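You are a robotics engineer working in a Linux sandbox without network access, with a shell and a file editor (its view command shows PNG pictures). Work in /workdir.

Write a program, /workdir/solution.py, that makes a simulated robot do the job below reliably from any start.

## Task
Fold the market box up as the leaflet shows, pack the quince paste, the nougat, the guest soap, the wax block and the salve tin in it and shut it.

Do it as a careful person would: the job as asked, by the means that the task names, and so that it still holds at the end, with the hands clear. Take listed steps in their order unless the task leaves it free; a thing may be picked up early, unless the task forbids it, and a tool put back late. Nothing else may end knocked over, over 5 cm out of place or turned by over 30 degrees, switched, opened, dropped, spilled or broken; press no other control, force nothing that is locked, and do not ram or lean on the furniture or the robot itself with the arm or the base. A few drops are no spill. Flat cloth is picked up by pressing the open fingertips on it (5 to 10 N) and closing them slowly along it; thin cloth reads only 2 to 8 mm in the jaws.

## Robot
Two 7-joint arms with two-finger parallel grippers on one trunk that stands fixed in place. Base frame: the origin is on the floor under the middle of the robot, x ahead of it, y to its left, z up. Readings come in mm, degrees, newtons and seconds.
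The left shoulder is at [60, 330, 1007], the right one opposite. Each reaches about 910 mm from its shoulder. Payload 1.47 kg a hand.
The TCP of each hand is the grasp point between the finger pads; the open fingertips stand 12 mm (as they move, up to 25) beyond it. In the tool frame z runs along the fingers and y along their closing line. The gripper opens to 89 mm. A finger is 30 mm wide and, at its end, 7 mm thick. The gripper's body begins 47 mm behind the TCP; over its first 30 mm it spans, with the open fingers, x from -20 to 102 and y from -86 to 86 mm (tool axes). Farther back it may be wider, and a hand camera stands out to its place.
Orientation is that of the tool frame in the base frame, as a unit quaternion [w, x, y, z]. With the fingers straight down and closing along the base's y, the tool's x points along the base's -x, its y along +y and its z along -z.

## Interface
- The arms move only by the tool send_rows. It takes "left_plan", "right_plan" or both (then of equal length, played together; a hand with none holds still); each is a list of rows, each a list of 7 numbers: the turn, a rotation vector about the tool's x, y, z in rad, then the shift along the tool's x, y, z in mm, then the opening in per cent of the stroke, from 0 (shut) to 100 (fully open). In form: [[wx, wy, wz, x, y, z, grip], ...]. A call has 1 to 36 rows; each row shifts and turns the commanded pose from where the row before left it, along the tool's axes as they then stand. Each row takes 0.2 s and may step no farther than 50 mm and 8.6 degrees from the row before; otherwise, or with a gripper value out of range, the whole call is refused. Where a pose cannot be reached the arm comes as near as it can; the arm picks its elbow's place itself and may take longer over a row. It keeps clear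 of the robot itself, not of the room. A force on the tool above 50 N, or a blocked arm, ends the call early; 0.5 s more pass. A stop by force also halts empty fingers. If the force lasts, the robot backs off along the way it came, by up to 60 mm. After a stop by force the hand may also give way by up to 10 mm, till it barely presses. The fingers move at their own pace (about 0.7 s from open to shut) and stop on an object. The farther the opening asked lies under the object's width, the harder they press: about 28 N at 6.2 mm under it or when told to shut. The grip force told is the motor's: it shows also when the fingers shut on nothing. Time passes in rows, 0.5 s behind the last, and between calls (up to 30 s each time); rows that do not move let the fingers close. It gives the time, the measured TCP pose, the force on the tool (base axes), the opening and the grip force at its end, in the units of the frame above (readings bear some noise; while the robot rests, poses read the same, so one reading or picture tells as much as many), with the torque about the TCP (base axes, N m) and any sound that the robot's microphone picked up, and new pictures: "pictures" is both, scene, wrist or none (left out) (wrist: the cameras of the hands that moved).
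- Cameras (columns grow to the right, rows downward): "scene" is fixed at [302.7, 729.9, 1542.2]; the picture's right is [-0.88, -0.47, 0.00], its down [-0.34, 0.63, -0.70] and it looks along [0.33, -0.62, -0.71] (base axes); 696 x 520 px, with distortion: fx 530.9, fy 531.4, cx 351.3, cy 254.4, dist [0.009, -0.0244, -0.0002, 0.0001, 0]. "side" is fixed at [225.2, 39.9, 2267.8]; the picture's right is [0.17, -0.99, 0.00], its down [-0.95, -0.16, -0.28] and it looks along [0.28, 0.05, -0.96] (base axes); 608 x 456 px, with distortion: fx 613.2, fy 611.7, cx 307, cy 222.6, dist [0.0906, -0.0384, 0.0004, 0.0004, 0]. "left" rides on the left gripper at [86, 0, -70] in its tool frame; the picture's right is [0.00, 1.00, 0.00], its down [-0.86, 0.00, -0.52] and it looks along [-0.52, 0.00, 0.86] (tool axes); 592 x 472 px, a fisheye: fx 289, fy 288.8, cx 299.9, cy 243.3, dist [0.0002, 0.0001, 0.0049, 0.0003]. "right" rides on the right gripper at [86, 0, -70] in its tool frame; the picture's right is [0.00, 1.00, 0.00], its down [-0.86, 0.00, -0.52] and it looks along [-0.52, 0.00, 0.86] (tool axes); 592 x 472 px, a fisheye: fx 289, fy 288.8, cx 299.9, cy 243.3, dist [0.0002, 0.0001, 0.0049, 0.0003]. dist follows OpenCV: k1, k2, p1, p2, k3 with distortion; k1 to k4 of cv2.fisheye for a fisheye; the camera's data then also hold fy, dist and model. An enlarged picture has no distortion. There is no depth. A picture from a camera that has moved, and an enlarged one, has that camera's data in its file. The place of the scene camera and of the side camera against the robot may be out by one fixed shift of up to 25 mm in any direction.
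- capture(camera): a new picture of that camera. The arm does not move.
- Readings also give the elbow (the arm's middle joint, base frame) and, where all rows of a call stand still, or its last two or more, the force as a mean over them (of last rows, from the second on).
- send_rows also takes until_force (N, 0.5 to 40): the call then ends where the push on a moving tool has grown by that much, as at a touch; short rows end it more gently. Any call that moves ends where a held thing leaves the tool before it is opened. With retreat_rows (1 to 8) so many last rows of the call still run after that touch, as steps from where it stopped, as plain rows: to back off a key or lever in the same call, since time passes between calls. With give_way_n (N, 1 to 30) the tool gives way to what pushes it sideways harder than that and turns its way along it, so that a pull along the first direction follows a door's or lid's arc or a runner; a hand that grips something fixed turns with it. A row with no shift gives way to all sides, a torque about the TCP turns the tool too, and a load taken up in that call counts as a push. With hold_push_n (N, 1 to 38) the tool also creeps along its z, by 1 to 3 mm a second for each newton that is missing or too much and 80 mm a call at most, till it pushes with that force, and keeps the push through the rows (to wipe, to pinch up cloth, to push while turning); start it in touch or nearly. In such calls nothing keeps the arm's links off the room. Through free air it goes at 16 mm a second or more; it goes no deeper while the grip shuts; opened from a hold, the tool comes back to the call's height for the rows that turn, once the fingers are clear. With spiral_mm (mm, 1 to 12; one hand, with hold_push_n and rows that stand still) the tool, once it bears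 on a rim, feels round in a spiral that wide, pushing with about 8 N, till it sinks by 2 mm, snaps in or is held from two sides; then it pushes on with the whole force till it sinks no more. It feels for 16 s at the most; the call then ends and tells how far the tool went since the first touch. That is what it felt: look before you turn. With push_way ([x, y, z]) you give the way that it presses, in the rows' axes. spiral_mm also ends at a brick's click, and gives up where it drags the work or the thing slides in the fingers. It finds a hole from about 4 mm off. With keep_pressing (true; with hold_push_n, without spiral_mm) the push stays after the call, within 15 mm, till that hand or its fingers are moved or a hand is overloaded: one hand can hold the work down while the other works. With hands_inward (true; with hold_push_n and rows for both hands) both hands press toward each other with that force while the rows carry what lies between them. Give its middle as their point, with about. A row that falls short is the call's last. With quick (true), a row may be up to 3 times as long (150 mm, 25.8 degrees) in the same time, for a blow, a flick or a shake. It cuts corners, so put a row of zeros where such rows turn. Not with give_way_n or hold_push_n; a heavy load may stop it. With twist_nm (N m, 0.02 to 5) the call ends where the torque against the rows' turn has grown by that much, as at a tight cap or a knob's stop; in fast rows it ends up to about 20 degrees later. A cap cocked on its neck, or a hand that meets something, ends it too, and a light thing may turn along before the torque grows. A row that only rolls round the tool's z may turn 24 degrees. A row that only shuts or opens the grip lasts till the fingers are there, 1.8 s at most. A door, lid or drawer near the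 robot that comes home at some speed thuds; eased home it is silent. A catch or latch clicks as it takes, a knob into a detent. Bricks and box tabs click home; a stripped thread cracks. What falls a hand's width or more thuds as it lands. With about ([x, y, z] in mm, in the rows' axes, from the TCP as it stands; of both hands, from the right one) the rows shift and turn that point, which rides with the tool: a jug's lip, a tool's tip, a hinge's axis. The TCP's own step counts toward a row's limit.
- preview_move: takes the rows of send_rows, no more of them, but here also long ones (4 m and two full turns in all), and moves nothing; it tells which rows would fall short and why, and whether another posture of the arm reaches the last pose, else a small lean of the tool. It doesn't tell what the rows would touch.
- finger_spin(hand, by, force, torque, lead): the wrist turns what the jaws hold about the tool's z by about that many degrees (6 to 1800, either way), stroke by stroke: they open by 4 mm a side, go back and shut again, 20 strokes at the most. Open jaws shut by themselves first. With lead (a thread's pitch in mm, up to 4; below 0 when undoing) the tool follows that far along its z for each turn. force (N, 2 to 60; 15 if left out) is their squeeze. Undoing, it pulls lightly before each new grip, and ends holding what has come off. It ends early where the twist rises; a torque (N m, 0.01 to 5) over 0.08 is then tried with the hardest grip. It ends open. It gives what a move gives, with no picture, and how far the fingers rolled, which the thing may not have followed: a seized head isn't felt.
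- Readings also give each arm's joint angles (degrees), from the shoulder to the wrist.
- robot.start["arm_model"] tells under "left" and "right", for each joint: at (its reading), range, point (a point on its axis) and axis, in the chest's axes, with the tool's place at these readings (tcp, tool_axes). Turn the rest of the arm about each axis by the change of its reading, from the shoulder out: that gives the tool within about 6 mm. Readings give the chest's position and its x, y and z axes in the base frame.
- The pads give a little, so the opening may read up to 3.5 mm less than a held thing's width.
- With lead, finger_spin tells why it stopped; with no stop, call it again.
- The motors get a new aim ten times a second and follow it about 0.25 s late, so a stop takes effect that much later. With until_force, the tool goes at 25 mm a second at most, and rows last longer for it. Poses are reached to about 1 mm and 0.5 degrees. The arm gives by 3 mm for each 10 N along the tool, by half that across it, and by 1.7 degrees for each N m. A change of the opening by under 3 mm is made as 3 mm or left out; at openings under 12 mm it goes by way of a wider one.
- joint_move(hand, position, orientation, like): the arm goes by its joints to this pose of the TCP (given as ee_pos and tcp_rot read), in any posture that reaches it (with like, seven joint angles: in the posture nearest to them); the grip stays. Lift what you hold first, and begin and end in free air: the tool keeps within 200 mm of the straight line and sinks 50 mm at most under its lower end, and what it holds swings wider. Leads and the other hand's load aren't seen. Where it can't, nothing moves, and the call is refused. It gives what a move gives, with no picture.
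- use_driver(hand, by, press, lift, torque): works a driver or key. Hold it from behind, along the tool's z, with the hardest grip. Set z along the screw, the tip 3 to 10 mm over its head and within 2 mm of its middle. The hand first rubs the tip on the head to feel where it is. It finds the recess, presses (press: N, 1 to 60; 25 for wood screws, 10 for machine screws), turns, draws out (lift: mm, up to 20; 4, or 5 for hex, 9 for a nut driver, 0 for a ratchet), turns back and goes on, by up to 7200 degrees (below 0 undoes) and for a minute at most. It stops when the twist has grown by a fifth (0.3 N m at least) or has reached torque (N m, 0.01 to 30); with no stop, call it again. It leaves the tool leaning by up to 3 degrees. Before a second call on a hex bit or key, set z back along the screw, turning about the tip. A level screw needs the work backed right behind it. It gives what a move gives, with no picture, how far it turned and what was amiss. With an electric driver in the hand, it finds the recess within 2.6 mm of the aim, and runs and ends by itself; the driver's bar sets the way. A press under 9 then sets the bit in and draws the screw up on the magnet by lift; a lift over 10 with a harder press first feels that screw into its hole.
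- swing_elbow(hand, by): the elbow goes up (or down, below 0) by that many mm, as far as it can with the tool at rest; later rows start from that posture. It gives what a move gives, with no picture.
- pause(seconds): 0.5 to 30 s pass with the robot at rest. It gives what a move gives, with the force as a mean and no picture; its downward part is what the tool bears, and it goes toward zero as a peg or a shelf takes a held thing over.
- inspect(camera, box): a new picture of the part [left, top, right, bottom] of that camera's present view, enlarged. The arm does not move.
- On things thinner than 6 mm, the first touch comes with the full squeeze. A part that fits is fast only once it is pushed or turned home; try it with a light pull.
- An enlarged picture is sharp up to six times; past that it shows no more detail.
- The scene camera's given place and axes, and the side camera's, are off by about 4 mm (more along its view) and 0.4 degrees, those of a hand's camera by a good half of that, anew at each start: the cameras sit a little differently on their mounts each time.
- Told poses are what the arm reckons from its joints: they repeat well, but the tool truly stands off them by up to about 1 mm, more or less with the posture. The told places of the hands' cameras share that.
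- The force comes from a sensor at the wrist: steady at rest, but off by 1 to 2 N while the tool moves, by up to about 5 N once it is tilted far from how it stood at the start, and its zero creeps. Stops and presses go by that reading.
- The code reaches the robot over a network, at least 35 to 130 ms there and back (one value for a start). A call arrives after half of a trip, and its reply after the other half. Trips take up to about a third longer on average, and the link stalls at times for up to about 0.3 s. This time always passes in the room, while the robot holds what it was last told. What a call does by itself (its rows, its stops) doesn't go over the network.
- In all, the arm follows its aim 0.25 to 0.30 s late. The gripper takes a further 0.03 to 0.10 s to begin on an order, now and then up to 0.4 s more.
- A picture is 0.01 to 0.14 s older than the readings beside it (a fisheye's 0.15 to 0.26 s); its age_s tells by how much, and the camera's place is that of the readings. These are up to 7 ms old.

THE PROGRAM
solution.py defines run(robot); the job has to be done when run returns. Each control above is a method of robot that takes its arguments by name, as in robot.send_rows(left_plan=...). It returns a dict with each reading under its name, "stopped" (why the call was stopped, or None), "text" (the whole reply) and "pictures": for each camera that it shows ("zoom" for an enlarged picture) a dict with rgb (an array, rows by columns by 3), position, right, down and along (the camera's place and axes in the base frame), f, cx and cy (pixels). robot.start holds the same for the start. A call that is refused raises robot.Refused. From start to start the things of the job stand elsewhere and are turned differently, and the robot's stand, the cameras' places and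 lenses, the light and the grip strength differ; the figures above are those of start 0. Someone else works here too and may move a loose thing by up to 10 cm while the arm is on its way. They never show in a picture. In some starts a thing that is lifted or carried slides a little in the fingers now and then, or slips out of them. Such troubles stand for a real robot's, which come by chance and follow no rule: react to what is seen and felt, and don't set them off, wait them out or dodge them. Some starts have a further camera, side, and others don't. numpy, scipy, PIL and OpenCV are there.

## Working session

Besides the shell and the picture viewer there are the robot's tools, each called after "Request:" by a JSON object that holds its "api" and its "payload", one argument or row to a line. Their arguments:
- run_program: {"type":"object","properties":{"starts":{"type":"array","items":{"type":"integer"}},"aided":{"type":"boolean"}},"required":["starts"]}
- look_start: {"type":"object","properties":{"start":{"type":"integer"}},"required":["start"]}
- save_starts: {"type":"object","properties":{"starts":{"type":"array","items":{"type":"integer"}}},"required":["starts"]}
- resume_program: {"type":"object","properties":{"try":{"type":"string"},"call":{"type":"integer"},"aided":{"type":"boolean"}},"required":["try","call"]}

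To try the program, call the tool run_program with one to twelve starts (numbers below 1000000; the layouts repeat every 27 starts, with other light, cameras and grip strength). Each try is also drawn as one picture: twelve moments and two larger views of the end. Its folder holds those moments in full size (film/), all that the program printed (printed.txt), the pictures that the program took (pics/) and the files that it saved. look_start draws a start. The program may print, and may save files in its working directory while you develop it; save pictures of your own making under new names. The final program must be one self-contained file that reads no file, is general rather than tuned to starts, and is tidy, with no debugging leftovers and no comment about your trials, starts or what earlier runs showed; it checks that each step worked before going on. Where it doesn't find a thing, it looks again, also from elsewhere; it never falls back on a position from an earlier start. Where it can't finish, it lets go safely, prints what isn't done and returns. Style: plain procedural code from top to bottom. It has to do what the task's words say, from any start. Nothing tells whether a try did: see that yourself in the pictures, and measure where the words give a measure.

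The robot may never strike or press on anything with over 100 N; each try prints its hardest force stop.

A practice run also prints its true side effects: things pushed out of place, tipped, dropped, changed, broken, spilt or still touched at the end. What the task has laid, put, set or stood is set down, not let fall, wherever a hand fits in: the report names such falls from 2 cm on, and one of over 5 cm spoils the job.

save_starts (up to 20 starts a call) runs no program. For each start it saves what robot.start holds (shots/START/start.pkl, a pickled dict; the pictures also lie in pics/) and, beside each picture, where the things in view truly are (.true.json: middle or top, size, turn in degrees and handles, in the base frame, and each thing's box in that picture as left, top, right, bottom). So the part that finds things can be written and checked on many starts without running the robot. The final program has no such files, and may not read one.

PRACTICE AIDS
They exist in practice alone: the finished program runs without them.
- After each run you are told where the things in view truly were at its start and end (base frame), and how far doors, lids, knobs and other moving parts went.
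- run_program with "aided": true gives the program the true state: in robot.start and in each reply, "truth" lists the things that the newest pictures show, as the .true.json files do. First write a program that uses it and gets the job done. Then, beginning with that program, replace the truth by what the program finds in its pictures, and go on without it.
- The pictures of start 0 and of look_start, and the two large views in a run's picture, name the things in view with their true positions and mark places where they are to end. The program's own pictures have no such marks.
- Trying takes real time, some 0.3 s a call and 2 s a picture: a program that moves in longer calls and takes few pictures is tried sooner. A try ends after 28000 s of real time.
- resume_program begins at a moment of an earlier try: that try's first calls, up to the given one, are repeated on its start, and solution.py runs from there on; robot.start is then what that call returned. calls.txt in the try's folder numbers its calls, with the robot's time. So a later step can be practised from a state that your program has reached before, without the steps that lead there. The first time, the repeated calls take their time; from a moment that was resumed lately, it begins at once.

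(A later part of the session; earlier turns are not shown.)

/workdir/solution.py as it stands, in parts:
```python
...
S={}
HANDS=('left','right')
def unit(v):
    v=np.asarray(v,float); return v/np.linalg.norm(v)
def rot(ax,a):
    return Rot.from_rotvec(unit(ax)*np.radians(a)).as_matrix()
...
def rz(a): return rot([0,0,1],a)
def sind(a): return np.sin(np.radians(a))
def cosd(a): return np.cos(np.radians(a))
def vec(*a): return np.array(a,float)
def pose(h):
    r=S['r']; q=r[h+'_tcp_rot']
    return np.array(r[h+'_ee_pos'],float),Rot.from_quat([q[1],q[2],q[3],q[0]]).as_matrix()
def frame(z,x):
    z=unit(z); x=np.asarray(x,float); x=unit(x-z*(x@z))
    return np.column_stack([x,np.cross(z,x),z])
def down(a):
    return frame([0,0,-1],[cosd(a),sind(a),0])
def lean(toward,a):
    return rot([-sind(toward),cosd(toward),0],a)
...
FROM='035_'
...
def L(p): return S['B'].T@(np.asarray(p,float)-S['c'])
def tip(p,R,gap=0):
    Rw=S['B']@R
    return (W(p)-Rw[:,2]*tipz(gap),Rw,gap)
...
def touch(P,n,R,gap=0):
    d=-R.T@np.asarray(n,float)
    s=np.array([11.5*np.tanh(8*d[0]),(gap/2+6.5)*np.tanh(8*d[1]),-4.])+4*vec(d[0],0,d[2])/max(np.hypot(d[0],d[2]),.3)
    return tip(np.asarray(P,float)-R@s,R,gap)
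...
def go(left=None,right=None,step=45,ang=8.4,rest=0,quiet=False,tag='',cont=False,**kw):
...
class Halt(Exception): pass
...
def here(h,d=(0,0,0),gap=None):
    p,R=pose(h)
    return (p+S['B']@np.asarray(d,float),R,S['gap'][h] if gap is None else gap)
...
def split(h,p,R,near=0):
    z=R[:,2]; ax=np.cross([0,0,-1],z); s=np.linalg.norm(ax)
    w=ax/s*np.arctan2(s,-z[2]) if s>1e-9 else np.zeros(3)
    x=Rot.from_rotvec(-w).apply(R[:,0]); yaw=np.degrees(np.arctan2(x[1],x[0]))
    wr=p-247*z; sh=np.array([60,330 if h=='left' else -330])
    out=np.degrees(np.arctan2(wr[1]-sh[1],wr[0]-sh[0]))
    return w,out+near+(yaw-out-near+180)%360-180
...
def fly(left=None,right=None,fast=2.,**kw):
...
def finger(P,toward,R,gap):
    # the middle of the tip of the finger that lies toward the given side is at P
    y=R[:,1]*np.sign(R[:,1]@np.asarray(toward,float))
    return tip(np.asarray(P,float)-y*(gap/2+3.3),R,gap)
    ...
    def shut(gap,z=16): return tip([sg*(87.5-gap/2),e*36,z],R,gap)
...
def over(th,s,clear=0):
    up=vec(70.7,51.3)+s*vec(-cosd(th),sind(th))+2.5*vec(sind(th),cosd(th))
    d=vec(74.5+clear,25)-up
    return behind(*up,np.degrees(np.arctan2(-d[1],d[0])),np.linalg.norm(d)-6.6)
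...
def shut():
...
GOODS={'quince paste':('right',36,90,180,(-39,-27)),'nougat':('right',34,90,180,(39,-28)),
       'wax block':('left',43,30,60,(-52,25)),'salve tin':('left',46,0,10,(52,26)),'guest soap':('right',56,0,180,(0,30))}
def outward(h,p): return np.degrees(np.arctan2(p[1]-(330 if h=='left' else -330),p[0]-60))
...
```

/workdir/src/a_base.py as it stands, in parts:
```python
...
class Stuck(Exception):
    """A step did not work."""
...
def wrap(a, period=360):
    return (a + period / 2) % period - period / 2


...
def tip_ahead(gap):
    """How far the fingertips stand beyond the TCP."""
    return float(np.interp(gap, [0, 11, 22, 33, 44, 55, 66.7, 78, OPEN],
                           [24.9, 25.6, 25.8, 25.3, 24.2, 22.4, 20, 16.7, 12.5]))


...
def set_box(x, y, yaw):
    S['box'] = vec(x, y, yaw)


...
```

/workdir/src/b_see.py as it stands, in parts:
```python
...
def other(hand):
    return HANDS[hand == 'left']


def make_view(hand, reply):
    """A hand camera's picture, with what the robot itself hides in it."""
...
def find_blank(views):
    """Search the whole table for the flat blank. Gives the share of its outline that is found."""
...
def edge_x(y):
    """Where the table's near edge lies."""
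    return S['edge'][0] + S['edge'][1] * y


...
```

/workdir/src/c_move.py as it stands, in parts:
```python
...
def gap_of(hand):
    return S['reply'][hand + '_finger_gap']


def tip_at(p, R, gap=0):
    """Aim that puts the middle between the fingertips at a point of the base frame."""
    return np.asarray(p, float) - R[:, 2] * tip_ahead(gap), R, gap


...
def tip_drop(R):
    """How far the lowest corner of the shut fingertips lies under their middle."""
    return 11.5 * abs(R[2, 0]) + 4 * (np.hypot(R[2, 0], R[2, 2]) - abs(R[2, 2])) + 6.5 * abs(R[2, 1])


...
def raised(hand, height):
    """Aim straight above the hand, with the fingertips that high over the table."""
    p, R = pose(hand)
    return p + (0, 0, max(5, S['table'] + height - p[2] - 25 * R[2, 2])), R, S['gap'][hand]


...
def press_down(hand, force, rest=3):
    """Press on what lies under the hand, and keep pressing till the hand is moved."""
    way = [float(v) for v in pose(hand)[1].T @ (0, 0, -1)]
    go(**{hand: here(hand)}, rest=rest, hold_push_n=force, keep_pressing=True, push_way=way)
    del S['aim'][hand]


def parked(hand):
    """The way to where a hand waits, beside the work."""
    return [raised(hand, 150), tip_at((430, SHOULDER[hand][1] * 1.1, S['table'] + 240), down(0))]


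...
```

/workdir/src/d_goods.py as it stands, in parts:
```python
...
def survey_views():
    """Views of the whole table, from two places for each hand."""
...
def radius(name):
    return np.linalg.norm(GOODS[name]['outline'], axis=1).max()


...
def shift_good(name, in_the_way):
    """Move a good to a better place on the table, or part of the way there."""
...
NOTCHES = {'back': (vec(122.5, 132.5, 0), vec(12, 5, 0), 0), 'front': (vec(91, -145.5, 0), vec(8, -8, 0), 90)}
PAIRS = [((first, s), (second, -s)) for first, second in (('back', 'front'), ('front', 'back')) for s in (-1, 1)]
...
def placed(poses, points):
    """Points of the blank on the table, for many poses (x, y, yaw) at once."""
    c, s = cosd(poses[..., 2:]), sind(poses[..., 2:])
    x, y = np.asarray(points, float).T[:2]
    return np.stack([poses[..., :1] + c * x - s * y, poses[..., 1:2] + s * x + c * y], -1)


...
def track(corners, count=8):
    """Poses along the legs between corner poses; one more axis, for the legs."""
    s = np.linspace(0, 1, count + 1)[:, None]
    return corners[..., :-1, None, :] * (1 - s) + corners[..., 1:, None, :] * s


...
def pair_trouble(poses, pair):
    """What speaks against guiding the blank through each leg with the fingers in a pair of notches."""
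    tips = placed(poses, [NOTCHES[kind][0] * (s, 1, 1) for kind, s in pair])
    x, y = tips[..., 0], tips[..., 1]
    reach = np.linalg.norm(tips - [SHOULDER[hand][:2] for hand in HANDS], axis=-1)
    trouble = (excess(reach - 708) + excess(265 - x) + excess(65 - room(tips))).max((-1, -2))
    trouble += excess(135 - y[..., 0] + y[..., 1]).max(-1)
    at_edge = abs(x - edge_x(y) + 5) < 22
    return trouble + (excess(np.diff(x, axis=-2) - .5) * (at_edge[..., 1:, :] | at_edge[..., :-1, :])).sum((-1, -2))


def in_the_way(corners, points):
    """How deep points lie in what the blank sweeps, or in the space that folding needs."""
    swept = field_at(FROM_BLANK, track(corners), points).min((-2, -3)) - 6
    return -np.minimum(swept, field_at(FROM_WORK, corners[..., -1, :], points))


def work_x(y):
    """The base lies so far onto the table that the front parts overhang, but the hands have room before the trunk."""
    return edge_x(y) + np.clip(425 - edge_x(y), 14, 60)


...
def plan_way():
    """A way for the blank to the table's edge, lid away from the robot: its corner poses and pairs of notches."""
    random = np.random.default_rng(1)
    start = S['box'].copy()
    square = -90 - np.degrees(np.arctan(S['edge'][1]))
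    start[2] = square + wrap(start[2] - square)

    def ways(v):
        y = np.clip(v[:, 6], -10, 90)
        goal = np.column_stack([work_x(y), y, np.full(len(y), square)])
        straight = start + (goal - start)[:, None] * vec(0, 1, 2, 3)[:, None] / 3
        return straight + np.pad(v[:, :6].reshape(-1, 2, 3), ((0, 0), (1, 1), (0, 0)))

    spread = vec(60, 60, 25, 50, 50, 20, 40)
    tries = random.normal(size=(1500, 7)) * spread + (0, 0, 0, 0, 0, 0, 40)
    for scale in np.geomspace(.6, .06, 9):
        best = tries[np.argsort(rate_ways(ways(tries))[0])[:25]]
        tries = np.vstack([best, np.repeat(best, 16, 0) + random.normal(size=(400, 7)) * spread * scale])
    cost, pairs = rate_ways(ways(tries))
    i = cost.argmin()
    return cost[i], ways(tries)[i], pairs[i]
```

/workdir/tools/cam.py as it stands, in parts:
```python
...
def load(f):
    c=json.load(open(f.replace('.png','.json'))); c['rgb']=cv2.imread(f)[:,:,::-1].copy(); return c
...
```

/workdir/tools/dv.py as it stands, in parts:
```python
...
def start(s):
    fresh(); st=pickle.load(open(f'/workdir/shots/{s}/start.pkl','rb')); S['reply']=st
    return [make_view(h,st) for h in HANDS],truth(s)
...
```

View /workdir/view/a.png

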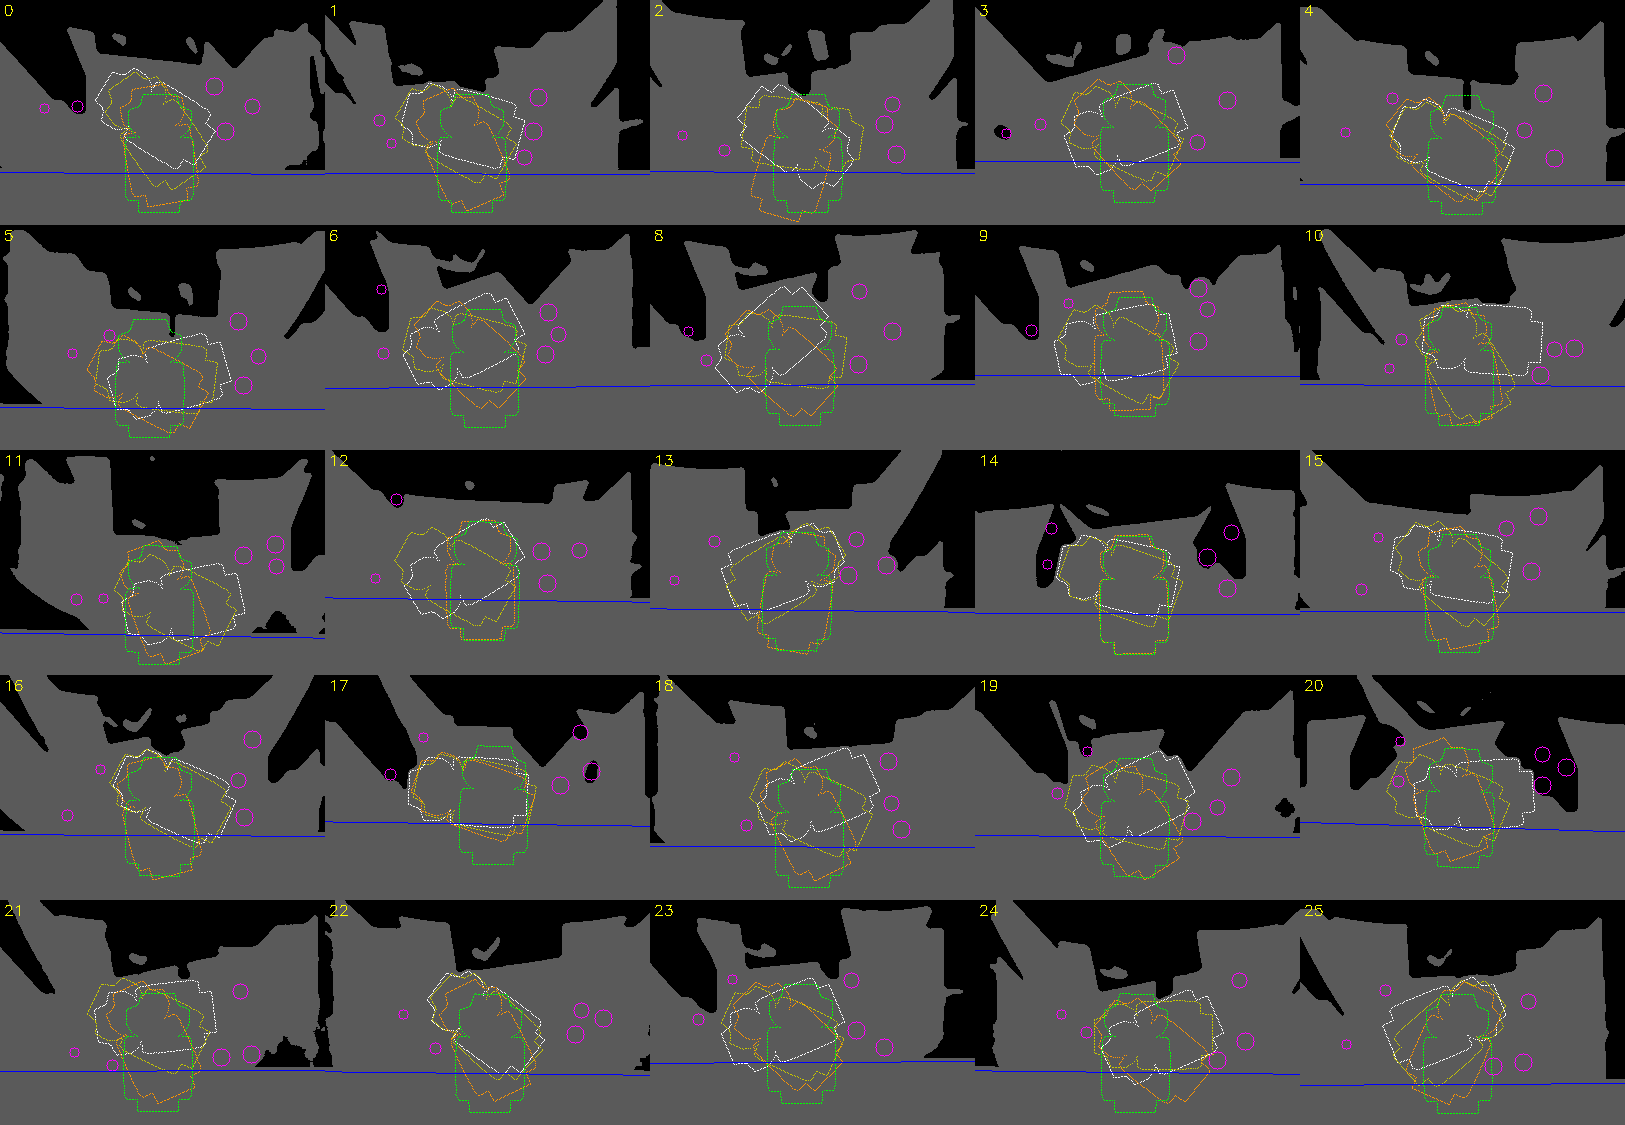

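```bash
cd /workdir; sed -i 's/excess(135 - y\[..., 0\]/excess(118 - y[..., 0]/' src/d_goods.py; cat >> src/d_goods.py <<'E'


def blank_again():
    """Find the blank after it has turned out not to be where it was."""
    if find_blank(survey_views()) < .7:
        raise Stuck('the blank is not to be seen')


def guide_blank(corners, pair):
    """Set a shut fingertip in each of two opposite notches and slide the blank through the corner poses."""
    expected = S['box'].copy()
    seats = {}
    for hand, (kind, s) in zip(HANDS, pair):
        p, out, a = NOTCHES[kind]
        p, out = p * (s, 1, 1), out * (s, 1, 1)
        twists = [max(abs(wrap(q[2] + a + flip - outward(hand, placed(q, [p])[0]))) for q in corners) for flip in (0, 180)]
        seats[hand] = p, out, a + 180 * np.argmin(twists)

    def at(hand, q, z, loose=0):
        p, out, a = seats[hand]
        return tip_at((*placed(q, [p + loose * out])[0], S['table'] + z), down(q[2] + a))

    fly(**{h: [raised(h, 150), at(h, S['box'], 110, 1), at(h, S['box'], 26, 1)] for h in HANDS})
    if fit_box(look(*HANDS), PANELS, reaches=(14, 7, 4, 2)) < .65 or np.abs(S['box'] - expected).max() > 12:
        return blank_again()
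    corners = corners.copy()
    corners[0] += S['box'] - expected
    go(**{h: at(h, corners[0], 7, 1) for h in HANDS})
    level = {}
    for hand in HANDS:
        touched = go(**{hand: at(hand, corners[0], -6, 1)}, step=3, until_force=3)['stopped']
        level[hand] = pose(hand)[0][2] - at(hand, corners[0], 0)[0][2] if touched else 0
    poses = np.vstack([corners[:1], *track(corners, 6)[:, 1:]])
    go(**{h: [at(h, q, level[h] - 1.5) for q in poses] for h in HANDS}, step=25, turn=5, rest=1)
    go(**{h: [at(h, corners[-1], z, .4) for z in (level[h] - .5, 70)] for h in HANDS})
    S['table'] += np.mean(list(level.values()))
    S['table doubt'] = .7
    set_box(*corners[-1, :2], wrap(corners[-1, 2]))
    if fit_box(look(*HANDS), PANELS, reaches=(14, 7, 4, 2)) < .65:
        blank_again()


def at_work_place():
    x, y, yaw = S['box']
    return abs(x - work_x(y)) < 7 and -20 < y < 100 and abs(wrap(yaw + 90 + np.degrees(np.arctan(S['edge'][1])))) < 3.5


def bring_blank():
    for _ in range(16):
        if at_work_place():
            corners, pairs = np.array([S['box'], S['box']]), None
        else:
            corners, pairs = plan_way()
        blocking = [n for n, place in S['goods'].items() if in_the_way(corners, place[None])[0] + radius(n) > 0]
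        if blocking:
            shift_good(blocking[0], lambda points: in_the_way(corners, points))
        elif pairs is None:
            break
        else:
            guide_blank(corners[:4 if pairs[0] == pairs[1] else 2], PAIRS[pairs[0]])
    else:
        raise Stuck("the blank could not be brought to the table's edge")
    views = []
    for x, a in ((-60, 180), (-150, 0)):
        fly(left=[raised('left', 110), tip((x - 15, 30, 120), down(150 if a else 0), OPEN)],
            right=[raised('right', 110), tip((15 - x, 30, 120), down(30 if a else 180), OPEN)])
        views += look(*HANDS)
    if fit_box(views, PANELS, reaches=(5, 3, 2, 2), calibrate=True) < .65:
        raise Stuck('the blank is not where it was brought')
E
sed -i 's/    return cost\[i\], ways(tries)\[i\], pairs\[i\]/    return ways(tries)[i], pairs[i]/' src/d_goods.py
cat > src/e_fold.py <<'E'


# ---------------------------------------------------------------- folding the tray

def hand_on(side):
    return HANDS[side > 0]


def overhang():
    """The box frame's y of the table's edge."""
    return edge_x(S['box'][1]) - S['box'][0]


def locate(hands, **angles):
    """Fit the box, with the given hinges near the given angles, to new views."""
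    angles = {name.replace('_', ' '): a for name, a in angles.items()}
    S['angles'].update(angles)
    return fit_box(look(*hands), PANELS, list(angles))


def hold_base(side):
    hand = hand_on(side)
    R = lean(90 - 90 * side, 15) @ down(90 - 90 * side)
    fly(**{hand: [raised(hand, 90), tip((25 * side, 25, 80), R)], other(hand): [
        raised(other(hand), 100), tip((-175 * side, -52, 120), down(90))]})
    go(**{hand: tip((25 * side, 25, tip_drop(R) + 4.8), R)})
    press_down(hand, 20, rest=2)


def side_up(side):
    """Get under a side wall where it overhangs, and bend it well over so that it stays up."""
    hand, out = hand_on(side), 90 - 90 * side
    entry = min(-52, overhang() - 22)

    def R(a):
        return lean(out, np.interp(a, [60, 150], [35, 5])) @ down(np.interp(a, [40, 110], [180 - out, 90]))

    def under(x, z, y=entry):
        return tip(vec(side * x, y, z) - R(0)[:, 0] * 14, R(0))

    def arc(a):
        along, normal = vec(side * cosd(a), 0, sind(a)), vec(side * sind(a), 0, -cosd(a))
        return touch(vec(side * 86.3, np.interp(a, [50, 110], [-52, 5]), 1) + 36 * along + normal, normal, R(a))

    fly(**{hand: [raised(hand, 100), under(175, 80)]})
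    go(**{hand: [under(150, -27), under(121, -27), under(121, -10), under(121, 10)]
          + [arc(a) for a in (*range(40, 144, 12), 144)]}, step=30, rest=1)
    go(**{hand: [arc(a) for a in (124, 104, 110)] + [tip((side * 115, 0, 80), R(150))]}, onward=True)
    locate([hand], **{hand + ' side': 72})


def brace(side):
    """One finger holds a side wall upright while both press the base to the table."""
    hand = hand_on(side)
    way = [finger((side * (x + 3.3), 25, z + 1.8), (side, 0, 0), down(90), 45)
           for x, z in ((112, 72), (112, 30), (98, 22), (87, 4))]
    go(**{hand: way}, step=25)
    press_down(hand, 30)
    hand = other(hand)
    go(**{hand: [here(hand, (-3 * side, 0, 8)), raised(hand, 72), tip((-side * 120, 25, 80), down(90), 45)]})


def ear_in(side, end):
    """Sweep an ear round with one finger and pinch it against its side wall."""
    hand, R = hand_on(side), down(90)

    def sweep(x, y, z=16):
        return finger((side * x, end * y, z), (-side, 0, 0), R, 62)

    def pinch(gap, z=16):
        return tip((side * (87.5 - gap / 2), end * 36, z), R, gap)

    go(**{hand: [sweep(135, 102, 70), sweep(135, 102, 25), sweep(95, 106, 20), sweep(66, 100), sweep(53, 80),
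                 sweep(50, 55)] + [pinch(gap) for gap in (36, 26, 18, 12)]}, rest=1)
    go(**{hand: [pinch(24), pinch(24, 70)]})
    locate([hand], **{hand + (' back ear' if end > 0 else ' front ear'): 90})


def fold_sides():
    hold_base(-1)
    side_up(1)
    brace(1)
    side_up(-1)


def fold_ears():
    ear_in(-1, -1)
    ear_in(-1, 1)
    brace(-1)
    ear_in(1, -1)
    ear_in(1, 1)


def pad_against(p, along, R, side, depth):
    """Where the fingertip is when the side of the shut fingers bears on a card's edge at p, depth from their end."""
    normal = unit(np.cross(R[:, 2], along))
    normal *= np.sign(normal @ side)
    d = abs(R.T @ normal)
    return p + depth * R[:, 2] - normal * (1 + max(15.5 * d[0] + 6.5 * d[1], 8 * d[0] + 13.5 * d[1]))


def scoop(a, aside=0):
    """The right fingers under the side edge of the front wall, which stands at the angle a."""
    R = lean(-90, np.interp(a, [40, 88], [0, 12])) @ lean(0, 45) @ down(0)
    along = vec(0, -cosd(a), sind(a))
    p = vec(83 + aside, -70.7, .9) + np.interp(a, [10, 75], [50, 92]) * along
    return tip(pad_against(p, along, R, vec(0, sind(a), cosd(a)), 22), R)


def roll(b):
    """One finger pushes the inner wall over by the angle b while the other comes to back the front wall."""
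    skew = np.interp(b, [0, 40, 60, 75, 95, 145], [20, 2, 12, 24, 35, 90])
    across_jaws, normal = vec(cosd(skew), -sind(skew), 0), vec(0, cosd(b), -sind(b))
    spare = np.interp(b, [0, 38, 60, 110, 140], [30, 20, -2.5, -2, 0])
    r, rim = np.interp(b, [100, 150], [36, 46]), min(b, 90)
    p = vec(np.interp(b, [40, 70, 95, 145], [42, 34, 34, 52]),
            -70.7 + 5.7 * sind(rim) + r * sind(b), 51.3 + 5.7 * cosd(rim) + r * cosd(b))
    tilt = 20
    for _ in range(3):
        R = lean(-skew, tilt) @ down(90 - skew)
        d = R.T @ normal
        pusher = p - normal * (.9 + 11.5 * abs(d[0]) + 3.3 * abs(d[1]) + 4 * (np.hypot(d[0], d[2]) - d[2]))
        to_corner = vec(86.3, -71.3, 0) - pusher
        span = to_corner @ across_jaws + spare
        if b > 60:
            span -= max(0, to_corner @ (sind(skew), cosd(skew), 0) - 15.5) * cosd(skew) / sind(skew)
        tilt = np.clip(np.degrees(np.arctan2(pusher[2] - 34, span)), 0, 35)
    return finger(pusher, -across_jaws, R, np.clip(span / cosd(tilt) - 3.3, 8, 88))


def fold_front():
    """Raise the front wall, roll the inner wall over the ears and press its tabs into their slots."""
    fly(right=[raised('right', 75), tip((150, -125, 70), rz(-S['box'][2]) @ scoop(0)[1])])
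    go(right=[scoop(-8, 45)] + [scoop(a) for a in (-8, 0, 15, 30)])
    go(right=[scoop(a) for a in (40, 50, 60, 70, 80, 87)] + [roll(-6)], step=30, onward=True)
    go(right=[roll(b) for b in np.arange(7.5, 151, 7.5)], step=30, onward=True)
    R = down(0)
    go(right=[tip((48, -71.8 + gap / 2, z), R, gap) for gap, z in ((25, 9), (22, 9), (19, 10), (16, 11.5), (13, 13))],
       onward=True)
    go(right=tip((48, -67.8, 14), R), rest=2, onward=True)
    thickness = gap_of('right')
    go(right=tip((48, -67.8, 14), R, 30), rest=1, onward=True)
    go(right=tip((48, -67.8, 90), R, 30), onward=True)
    if thickness > 14:
        raise Stuck('the inner wall has not gone down')
    locate(['right'], front=90, rim=85, inner=95, left_side=90, right_side=90)
    R = lean(-45, 12) @ down(0)
    go(right=[tip((40, -68, 80), R), tip((30, -68, 62), R)], rest=1)
    go(right=tip((30, -68, 44), R), step=4, until_force=15)
    go(right=tip((50, -75, 90), R))
    locate(['right'])


# ---------------------------------------------------------------- folding the lid

def pinch_wall(hand, p, R, thickness):
    """Grip a wall from above."""
    go(**{hand: tip(p, R, 32)})
    go(**{hand: tip(p, R)}, rest=2)
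    if abs(gap_of(hand) - thickness) > 1.5:
        raise Stuck('a wall of the box is not in the grip')


def lid_edge(a, aside=0):
    """The right fingers under the edge of the lid's wing, with the back wall at the angle a."""
    R, along = lean(0, 42) @ down(180), vec(0, cosd(a), sind(a))
    p = pad_against(vec(125 + aside, 70.7, .9) + 125 * along, along, R, vec(0, -sind(a), cosd(a)), 18)
    return tip(p + R[:, 2] * max(0, 2.5 + tip_drop(R) - p[2]) / R[2, 2], R)


def fold_back():
    """Tip the tray to get under the lid, and raise the lid with the back wall."""
    R, p = down(-90), vec(-86.3, 0, 24)
    go(left=[here('left', (-3, 0, 8)), raised('left', 65)])
    fly(left=tip(p + (0, 0, 41), R, 32), right=[raised('right', 120), tip((170, 190, 70), lean(0, 42) @ down(180))])
    locate(HANDS)
    pinch_wall('left', p, R, 2.3)
    pivot = vec(0, max(-70.7, overhang()), 0)
    tipped = rot((1, 0, 0), np.degrees(44 / (195 - pivot[1])))
    go(left=tip(pivot + tipped @ (p - pivot), tipped @ R), turn=4)
    go(right=[lid_edge(14, 28), lid_edge(14)], step=30)
    go(left=tip(p - (0, 0, 1), R), turn=4)
    go(right=[lid_edge(a) for a in range(20, 98, 11)], step=30)
    go(right=[lid_edge(a) for a in (80, 65, 50, 35, 25)], step=35)
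    go(right=here('right', (45, 0, 30)))
    locate(['right'], back=30)


def fold_flap():
    """Take the flap between the right fingers from the side, and twist it over."""
    def fork(a, bend, gap, x=54):
        along = vec(0, cosd(a + bend), sind(a + bend))
        return tip(vec(x, 70.7 + 183 * cosd(a), .9 + 183 * sind(a)) + 22 * along, frame((-1, 0, 0), along), gap)

    rest = S['angles']['back']
    go(right=fork(rest, 0, 50, 150))
    locate(['right'], back=rest)
    go(right=[fork(rest, 0, 50), fork(34, 0, 20), fork(38, 0, 5)], rest=2)
    go(right=[fork(38, bend, 5) for bend in range(8, 100, 8)], short_ok=True)
    go(right=[fork(34, 70, 20), fork(rest, 50, 40), fork(rest, 50, 40, 150)])
    locate(['right'], back=rest, flap=44)


def on_lid(a, side):
    """A fingertip, leaning to the given side, on the lid at the angle a."""
    out = 90 - 90 * side
    R = lean(-90, np.clip((S['box'][0] - 440) / 5, 0, 15)) @ lean(out, 18) @ down(out)
    along, normal = vec(0, cosd(a), sind(a)), vec(0, -sind(a), cosd(a))
    return touch(vec(15 * side, 70.7, .9) + 135 * along + normal, normal, R)


def tray_down():
    """The tray tips up while the lid is held flat: press it back onto the table."""
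    R = lean(0, 18) @ down(0)
    way = [raised('right', 110), tip((15, 30, 110), R)]
    for a in (40, 30, 20, 10, 2):
        along, normal = vec(0, -cosd(a), sind(a)), vec(0, sind(a), cosd(a))
        way.append(touch(vec(15, 70.7, .9) + 65 * along + normal, normal, R))
    go(right=way)


def wing_rotation(side, a):
    out = 90 - 90 * side
    return lean(out, np.interp(a, [60, 150], [40, 8])) @ down(np.interp(a, [50, 120], [180 - out, 90]))


def wing_in(side):
    """With a fingertip under a wing, the other hand presses the lid flat; the wing is then laid over onto it."""
    hand = hand_on(side)

    def arc(a):
        along, normal = vec(side * cosd(a), 0, sind(a)), vec(side * sind(a), 0, -cosd(a))
        return touch(vec(side * 82, 195, 1) + 33 * along + normal, normal, wing_rotation(side, a))

    go(**{other(hand): [on_lid(a, -side) for a in np.linspace(40, 0, 7)]}, step=20)
    press_down(other(hand), 22)
    go(**{hand: [arc(a) for a in range(50, 171, 12)]}, step=30)
    go(**{hand: here(hand, (0, 0, -20))}, step=4, until_force=15)
    go(**{hand: [arc(a) for a in (160, 140, 120, 100)] + [tip((side * 110, 195, 80), wing_rotation(side, 150))]})
    locate([hand], **{hand + ' wing': 92})


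def fold_wings():
    def under(side, x, z=12):
        return tip((side * x, 195, z), wing_rotation(side, 0))

    go(left=here('left', gap=40), right=under(1, 160, 45), rest=1)
    fly(left=[raised('left', 110), on_lid(50, -1)])
    go(right=[under(1, 152), under(1, 108)])
    wing_in(1)
    go(left=[here('left', (0, 0, 40)), under(-1, 165, 75)])
    tray_down()
    locate(HANDS, back=29)
    go(left=[under(-1, 152), under(-1, 108)])
    go(right=[here('right', (0, 0, 75)), on_lid(50, 1)])
    wing_in(-1)
    go(left=[raised('left', 120), tip((-200, 100, 120), down(90))])
    tray_down()
    go(right=here('right', (0, 0, 80)))
    locate(HANDS, back=29)


# ---------------------------------------------------------------- moving and shutting the box

def carry_box(poses):
    """Slide the box through poses by its front wall."""
    R, p = down(0), vec(0, -67.8, 24.5)
    fly(right=[raised('right', 120), tip(p + (0, 0, 55), R, 32)], left=parked('left'))
    locate(['right'], back=S['angles']['back'])
    pinch_wall('right', p, R, 8.1)
    corners = np.array([S['box'], *poses])
    way = []
    for q in np.vstack(track(corners, 6)[:, 1:]):
        set_box(*q)
        way.append(tip(p, R))
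    go(right=way, step=30, turn=6)
    go(right=tip(p, R, 30), rest=1)
    go(right=tip(p + (0, 0, 65), R, 30))
    locate(['right'], back=S['angles']['back'])


def set_for_packing():
    y = S['box'][1]
    carry_box([(edge_x(y) + 85, y, -90)])


def behind(y, z, tilt, gap=0):
    """The left hand's upper fingertip at (y, z) behind the lid."""
    return finger((0, y, z), (0, -1, 1), lean(90, tilt) @ down(0), gap)


def on_top(a, s, off=3):
    """The point s from the hinge on the outside of the lid, which is open by the angle a."""
    return vec(70.7, 51.3) + s * vec(-cosd(a), sind(a)) + off * vec(sind(a), cosd(a))


def straddle(a, s, spare=0):
    """One left finger on the lid and the other behind the back wall."""
    upper = on_top(a, s, 2.5)
    d = vec(74.5 + spare, 25) - upper
    return behind(*upper, np.degrees(np.arctan2(-d[1], d[0])), np.linalg.norm(d) - 6.6)


def flank(y, z, tilt):
    """The narrow side of the right fingers facing the box's front at (y, z)."""
    R = lean(-90, tilt) @ down(-90)
    return tip(vec(0, y, z) + R[:, 0] * 15.5, R, 40)


def shut_box():
    y = S['box'][1]
    carry_box([(edge_x(y) + 75, y, -70), (edge_x(0) + 90, 0, -35), (edge_x(-20) + 115, -20, 0)])
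    fly(right=flank(-95, 90, 35), left=behind(290, 150, 60))
    go(right=[flank(-85, 40, 35), flank(-72, 40, 35)], left=[behind(270, 75, 60), behind(210, 62, 60)])
    go(left=[behind(73.7 + 160 * cosd(a), 160 * sind(a), np.interp(a, [30, 88], [60, 52])) for a in range(30, 89, 8)]
       + [behind(76, 120, 52), behind(72, 80, 52), behind(*on_top(75, 28), 50), behind(*on_top(65, 28), 48),
          behind(*on_top(55, 30), 46, 10)])
    go(left=[behind(*on_top(47, 37), 46, 30), straddle(40, 45, 8), straddle(34, 50, 6), straddle(28, 55, 5)])
    go(left=straddle(22, 60, 5))
    go(right=[flank(-80, 38, 35), flank(-100, 38, 35), flank(-110, 75, 8)])
    locate(['right'], back=90, lid=66, flap=44)
    go(left=straddle(22, 60), right=[flank(-88, 75, 8), flank(-82, 68, 8), flank(-70, 61, 6), flank(-58, 58, 4)], step=10)
    go(left=[straddle(a, 60) for a in (17, 12, 9)],
       right=[flank(-58, 57, 4), flank(-58, 56, 4), flank(-60, 56, 4)], step=5)
    go(right=[flank(-75, 58, 10), flank(-110, 80, 20)])
    go(left=[straddle(a, 60) for a in (4, 0, -2)], step=5)
    go(left=[here('left', (0, 15, 25)), here('left', (0, 60, 80))])
    locate(HANDS, back=90, lid=90, flap=88)


# ---------------------------------------------------------------- the job

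STEPS = [('finding the things', survey),
         ("bringing the blank to the table's edge", bring_blank),
         ('folding up the side walls', fold_sides),
         ('folding in the ears', fold_ears),
         ('folding and locking the front wall', fold_front),
         ('folding up the back wall', fold_back),
         ("folding the lid's flap", fold_flap),
         ("folding the lid's wings", fold_wings),
         ('setting the box back on the table', set_for_packing),
         ('packing the goods', pack_goods),
         ('shutting the box', shut_box)]


def withdraw():
    """Let go of everything and lift the hands clear."""
    for hand in HANDS:
        try:
            go(**{hand: here(hand, gap=min(gap_of(hand) + 14, OPEN))}, rest=2)
            fly(**{hand: parked(hand)}, speed=1)
        except (Stuck, S['robot'].Refused) as trouble:
            print('The %s hand could not be lifted clear: %s' % (hand, trouble))


def run(robot):
    S.clear()
    S.update({'robot': robot, 'reply': dict(robot.start), 'aim': {}, 'angles': {}, 'table': 740., 'table doubt': 15,
              'gap': {hand: robot.start[hand + '_finger_gap'] for hand in HANDS},
              'mount': {hand: np.zeros(6) for hand in HANDS}, 'box': np.zeros(3)})
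    for i, (_, step) in enumerate(STEPS):
        try:
            step()
        except (Stuck, robot.Refused) as trouble:
            print('Stopped: %s. Not done: %s.' % (trouble, ', '.join(what for what, _ in STEPS[i:])))
            break
    else:
        print('The box is folded, packed and shut.')
    withdraw()
E
cat > dev/shim.py <<'E'


# ======== development shim
import pickle as _pk, copy as _cp, glob as _gl, sys as _sys, traceback as _tb
_D = {'n': 0, 'T': {}, 'looks': [], 'marks': [], 'step': ''}
_call0, _go0, _look0, _fit0, _run0, _lookat0 = call, go, look, fit_box, run, look_at
_SHORT = {'left side': 'left side', 'front wall': 'front', 'wall top': 'rim', 'inner wall': 'inner', 'back wall': 'back', 'lid flap': 'flap',
          'right lid wing': 'right wing', 'left lid wing': 'left wing'}
def _state():
    st = {k: v for k, v in S.items() if k != 'robot'}
    st['reply'] = {k: v for k, v in S['reply'].items() if k not in ('pictures', 'text', 'truth')}
    return _cp.deepcopy(st)
def _note(r):
    for t in r.get('truth') or []:
        n = t['name'].replace('market box ', '')
        _D['T'][_SHORT.get(n, n)] = dict(t, t=r.get('t', S['reply']['t']))
def call(name, **kw):
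    _D['n'] += 1
    r = _call0(name, **kw); _note(r)
    extra = [l for l in r['text'].split('\n') if l.startswith(('heard', 'stopped', 'stops')) or 'out of reach' in l]
    if name != 'capture':
        s = ''
        for h in HANDS:
            if h + '_plan' in kw:
                p, R = pose(h); g = gap_of(h); J = r[h + '_joint angles']
                s += ' %s%s F%s g%.1f' % (h[0].upper(), np.round(L(p + R[:, 2] * tip_ahead(g))).astype(int).tolist(), np.round(rz(-S['box'][2]) @ r[h + '_force']).astype(int).tolist(), g)
                if J[5] < 10: s += ' J6=%.0f' % J[5]
                if abs(J[6]) > 160: s += ' J7=%.0f' % J[6]
        f = _sys._getframe(1)
        while f.f_code.co_name in ('go', 'fly', 'call', '_go0'): f = f.f_back
        print(('#%d %.0fs %s' % (_D['n'], r['t'], f.f_code.co_name) + s).replace(', ', ','), ' | '.join(e[:130] for e in extra).replace('the force on the tool changed by as much as was asked', 'touch').split('; the commanded')[0])
    return r
def look(*hands):
    time.sleep(.3); views = []; replies = []
    for h in hands:
        call('capture', camera=h); views.append(make_view(h, S['reply']))
        replies.append((h, _D['n'], {k: v for k, v in S['reply']['pictures'][h].items() if k != 'rgb'}))
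    if SCENE and _sys._getframe(1).f_code.co_name in ('locate', 'bring_blank', 'check'): call('capture', camera='scene')
    _D['looks'].append(dict(S=_state(), cams=replies, T=_cp.deepcopy(_D['T']), by=[_sys._getframe(i).f_code.co_name for i in (1, 2)], step=_D['step']))
    _pk.dump(_D['looks'], open('looks.pkl', 'wb'))
    return views
def _truthline():
    b = _D['T'].get('market box')
    if not b: return ''
    e = rz(-b['yaw']) @ vec(*(S['box'][:2] - b['centre'][:2]), 0)
    return 'err(%.1f,%.1f,%.1f) tilt%d%s ' % (e[0], e[1], wrap(S['box'][2] - b['yaw']), b['tilt'], '' if b['t'] > S['reply']['t'] - 2 else ' OLD') + ' '.join(
        '%s=%.0f/%.0f' % (''.join(w[0] for w in n.split()) if ' ' in n else n, v['now'], S['angles'].get(n, 0)) for n, v in _D['T'].items()
        if 'now' in v and v['t'] > S['reply']['t'] - 2 and abs(v['now'] - S['angles'].get(n, 0)) > 3.5)
def fit_box(views, names, *a, **kw):
    b = S['box'].copy(); share = _fit0(views, names, *a, **kw)
    who = _sys._getframe(1).f_code.co_name
    if who != 'find_blank' or kw.get('calibrate'):
        print('   fit %s L%d %.2f' % (who, len(_D['looks']) - 1, share), np.round(S['box'], 1).tolist(), 'z%.1f' % S['table'], 'moved', np.round(S['box'] - b, 1).tolist(), _truthline())
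    t = _D['T'].get('market box')
    if CHEAT and who == 'locate' and t:
        if t['tilt'] < 5 and (np.abs(S['box'][:2] - t['centre'][:2]).max() > 2.5 or abs(wrap(S['box'][2] - t['yaw'])) > 1.5):
            set_box(*t['centre'][:2], t['yaw']); print('   CHEAT')
        elif t['tilt'] >= 5: S['box'] = b
        for n, v in _D['T'].items():
            if 'now' in v and v['t'] > S['reply']['t'] - 2 and n in S['angles']: S['angles'][n] = v['now']
    return share
def _gooderr(n, p):
    t = _D['T'].get(n)
    return '%s%s' % (n[:2], np.round(p).astype(int).tolist()) + (' err(%.1f,%.1f,%.0f) z%d tilt%d' % (*(p[:2] - t['centre'][:2]), wrap(p[2] - t['yaw'] + 30 * (n == 'wax block'), GOODS[n]['repeat']), t['centre'][2], t['tilt']) if t else '')
def look_at(name, *a, **kw):
    p = _lookat0(name, *a, **kw)
    print('   see L%d' % (len(_D['looks']) - 1), name + ' NONE' if p is None else _gooderr(name, p))
    return p
def _wrap(i, what, step):
    def f():
        if _D.get('resume') is not None:
            if i < _D['resume']['i']: return
            S.update(_D['resume']['S']); S['reply'].update(S['robot'].start); _D['n'] = _D['resume']['n']; _D['T'] = _D['resume']['T']; _D['resume'] = None
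        if i > LAST: return
        _D['step'] = step.__name__
        _D['marks'].append(dict(i=i, S=_state(), n=_D['n'], T=_cp.deepcopy(_D['T']))); _pk.dump(_D['marks'], open('marks.pkl', 'wb'))
        print('==== STEP %d %s after call %d  wall %.0f' % (i, step.__name__, _D['n'], time.time() - _D['t0']))
        try: step()
        except Stuck: _tb.print_exc(limit=-3, file=_sys.stdout); call('capture', camera='scene'); raise
        if i == 0: print('   edge', S['edge'].round(3), ' '.join(_gooderr(n, p) for n, p in S['goods'].items()))
    return what, f
def run(robot):
    global print
    _D['t0'] = time.time(); log = open('log.txt', 'w', buffering=1); import builtins
    def print(*a, **k):
        builtins.print(*a, file=log)
        if str(a[0]).startswith(('Stopped', 'The ', 'wall')): builtins.print(*a)
    _tb_print = _tb.print_exc
    _tb.print_exc = lambda limit=None, file=None: _tb_print(limit=limit, file=log)
    S['reply'] = dict(robot.start); _note(robot.start)
    if robot.start['t'] > .5:
        ms = [m for k in FROM.split() for f in _gl.glob('/workdir/runs/%s*/marks.pkl' % k) for m in _pk.load(open(f, 'rb'))]
        _D['resume'] = min(ms, key=lambda m: abs(m['S']['reply']['t'] - robot.start['t']) + np.abs(np.array(m['S']['reply']['left_ee_pos']) - robot.start['left_ee_pos']).sum() / 10)
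    STEPS[:] = [_wrap(i, *s) for i, s in enumerate(STEPS)]
    _run0(robot)
    print('wall %.0f sim %.0f' % (time.time() - _D['t0'], S['reply']['t']))
E
cat > tools/build.sh <<'E'
#!/bin/bash
# build.sh [dev settings]   (no argument: final program)
cd /workdir; cat src/[a-e]_*.py > solution.py
if [ -n "$1" ]; then cat dev/shim.py >> solution.py; printf "SCENE=CHEAT=False; LAST=99; FROM=''\n$1\n" >> solution.py; fi
python3 -m py_compile solution.py && rm -rf __pycache__
E
chmod +x tools/build.sh; python3 -c "
import json,glob
print({t['name'] for f in glob.glob('/workdir/shots/[0-5]/pics/*.true.json') for t in json.load(open(f))['things']})"; tools/build.sh "SCENE=CHEAT=True"
```

```text
{'market box', 'market box left side', 'salve tin', 'market box left lid wing', 'market box back wall', 'nougat', 'market box inner wall', 'market box left front ear', 'quince paste', 'market box left back ear', 'market box right lid wing', 'wax block', 'market box wall top', 'market box right side', 'market box front wall', 'market box lid flap', 'market box inside', 'market box right front ear', 'market box lid', 'market box right back ear', 'guest soap'}
```

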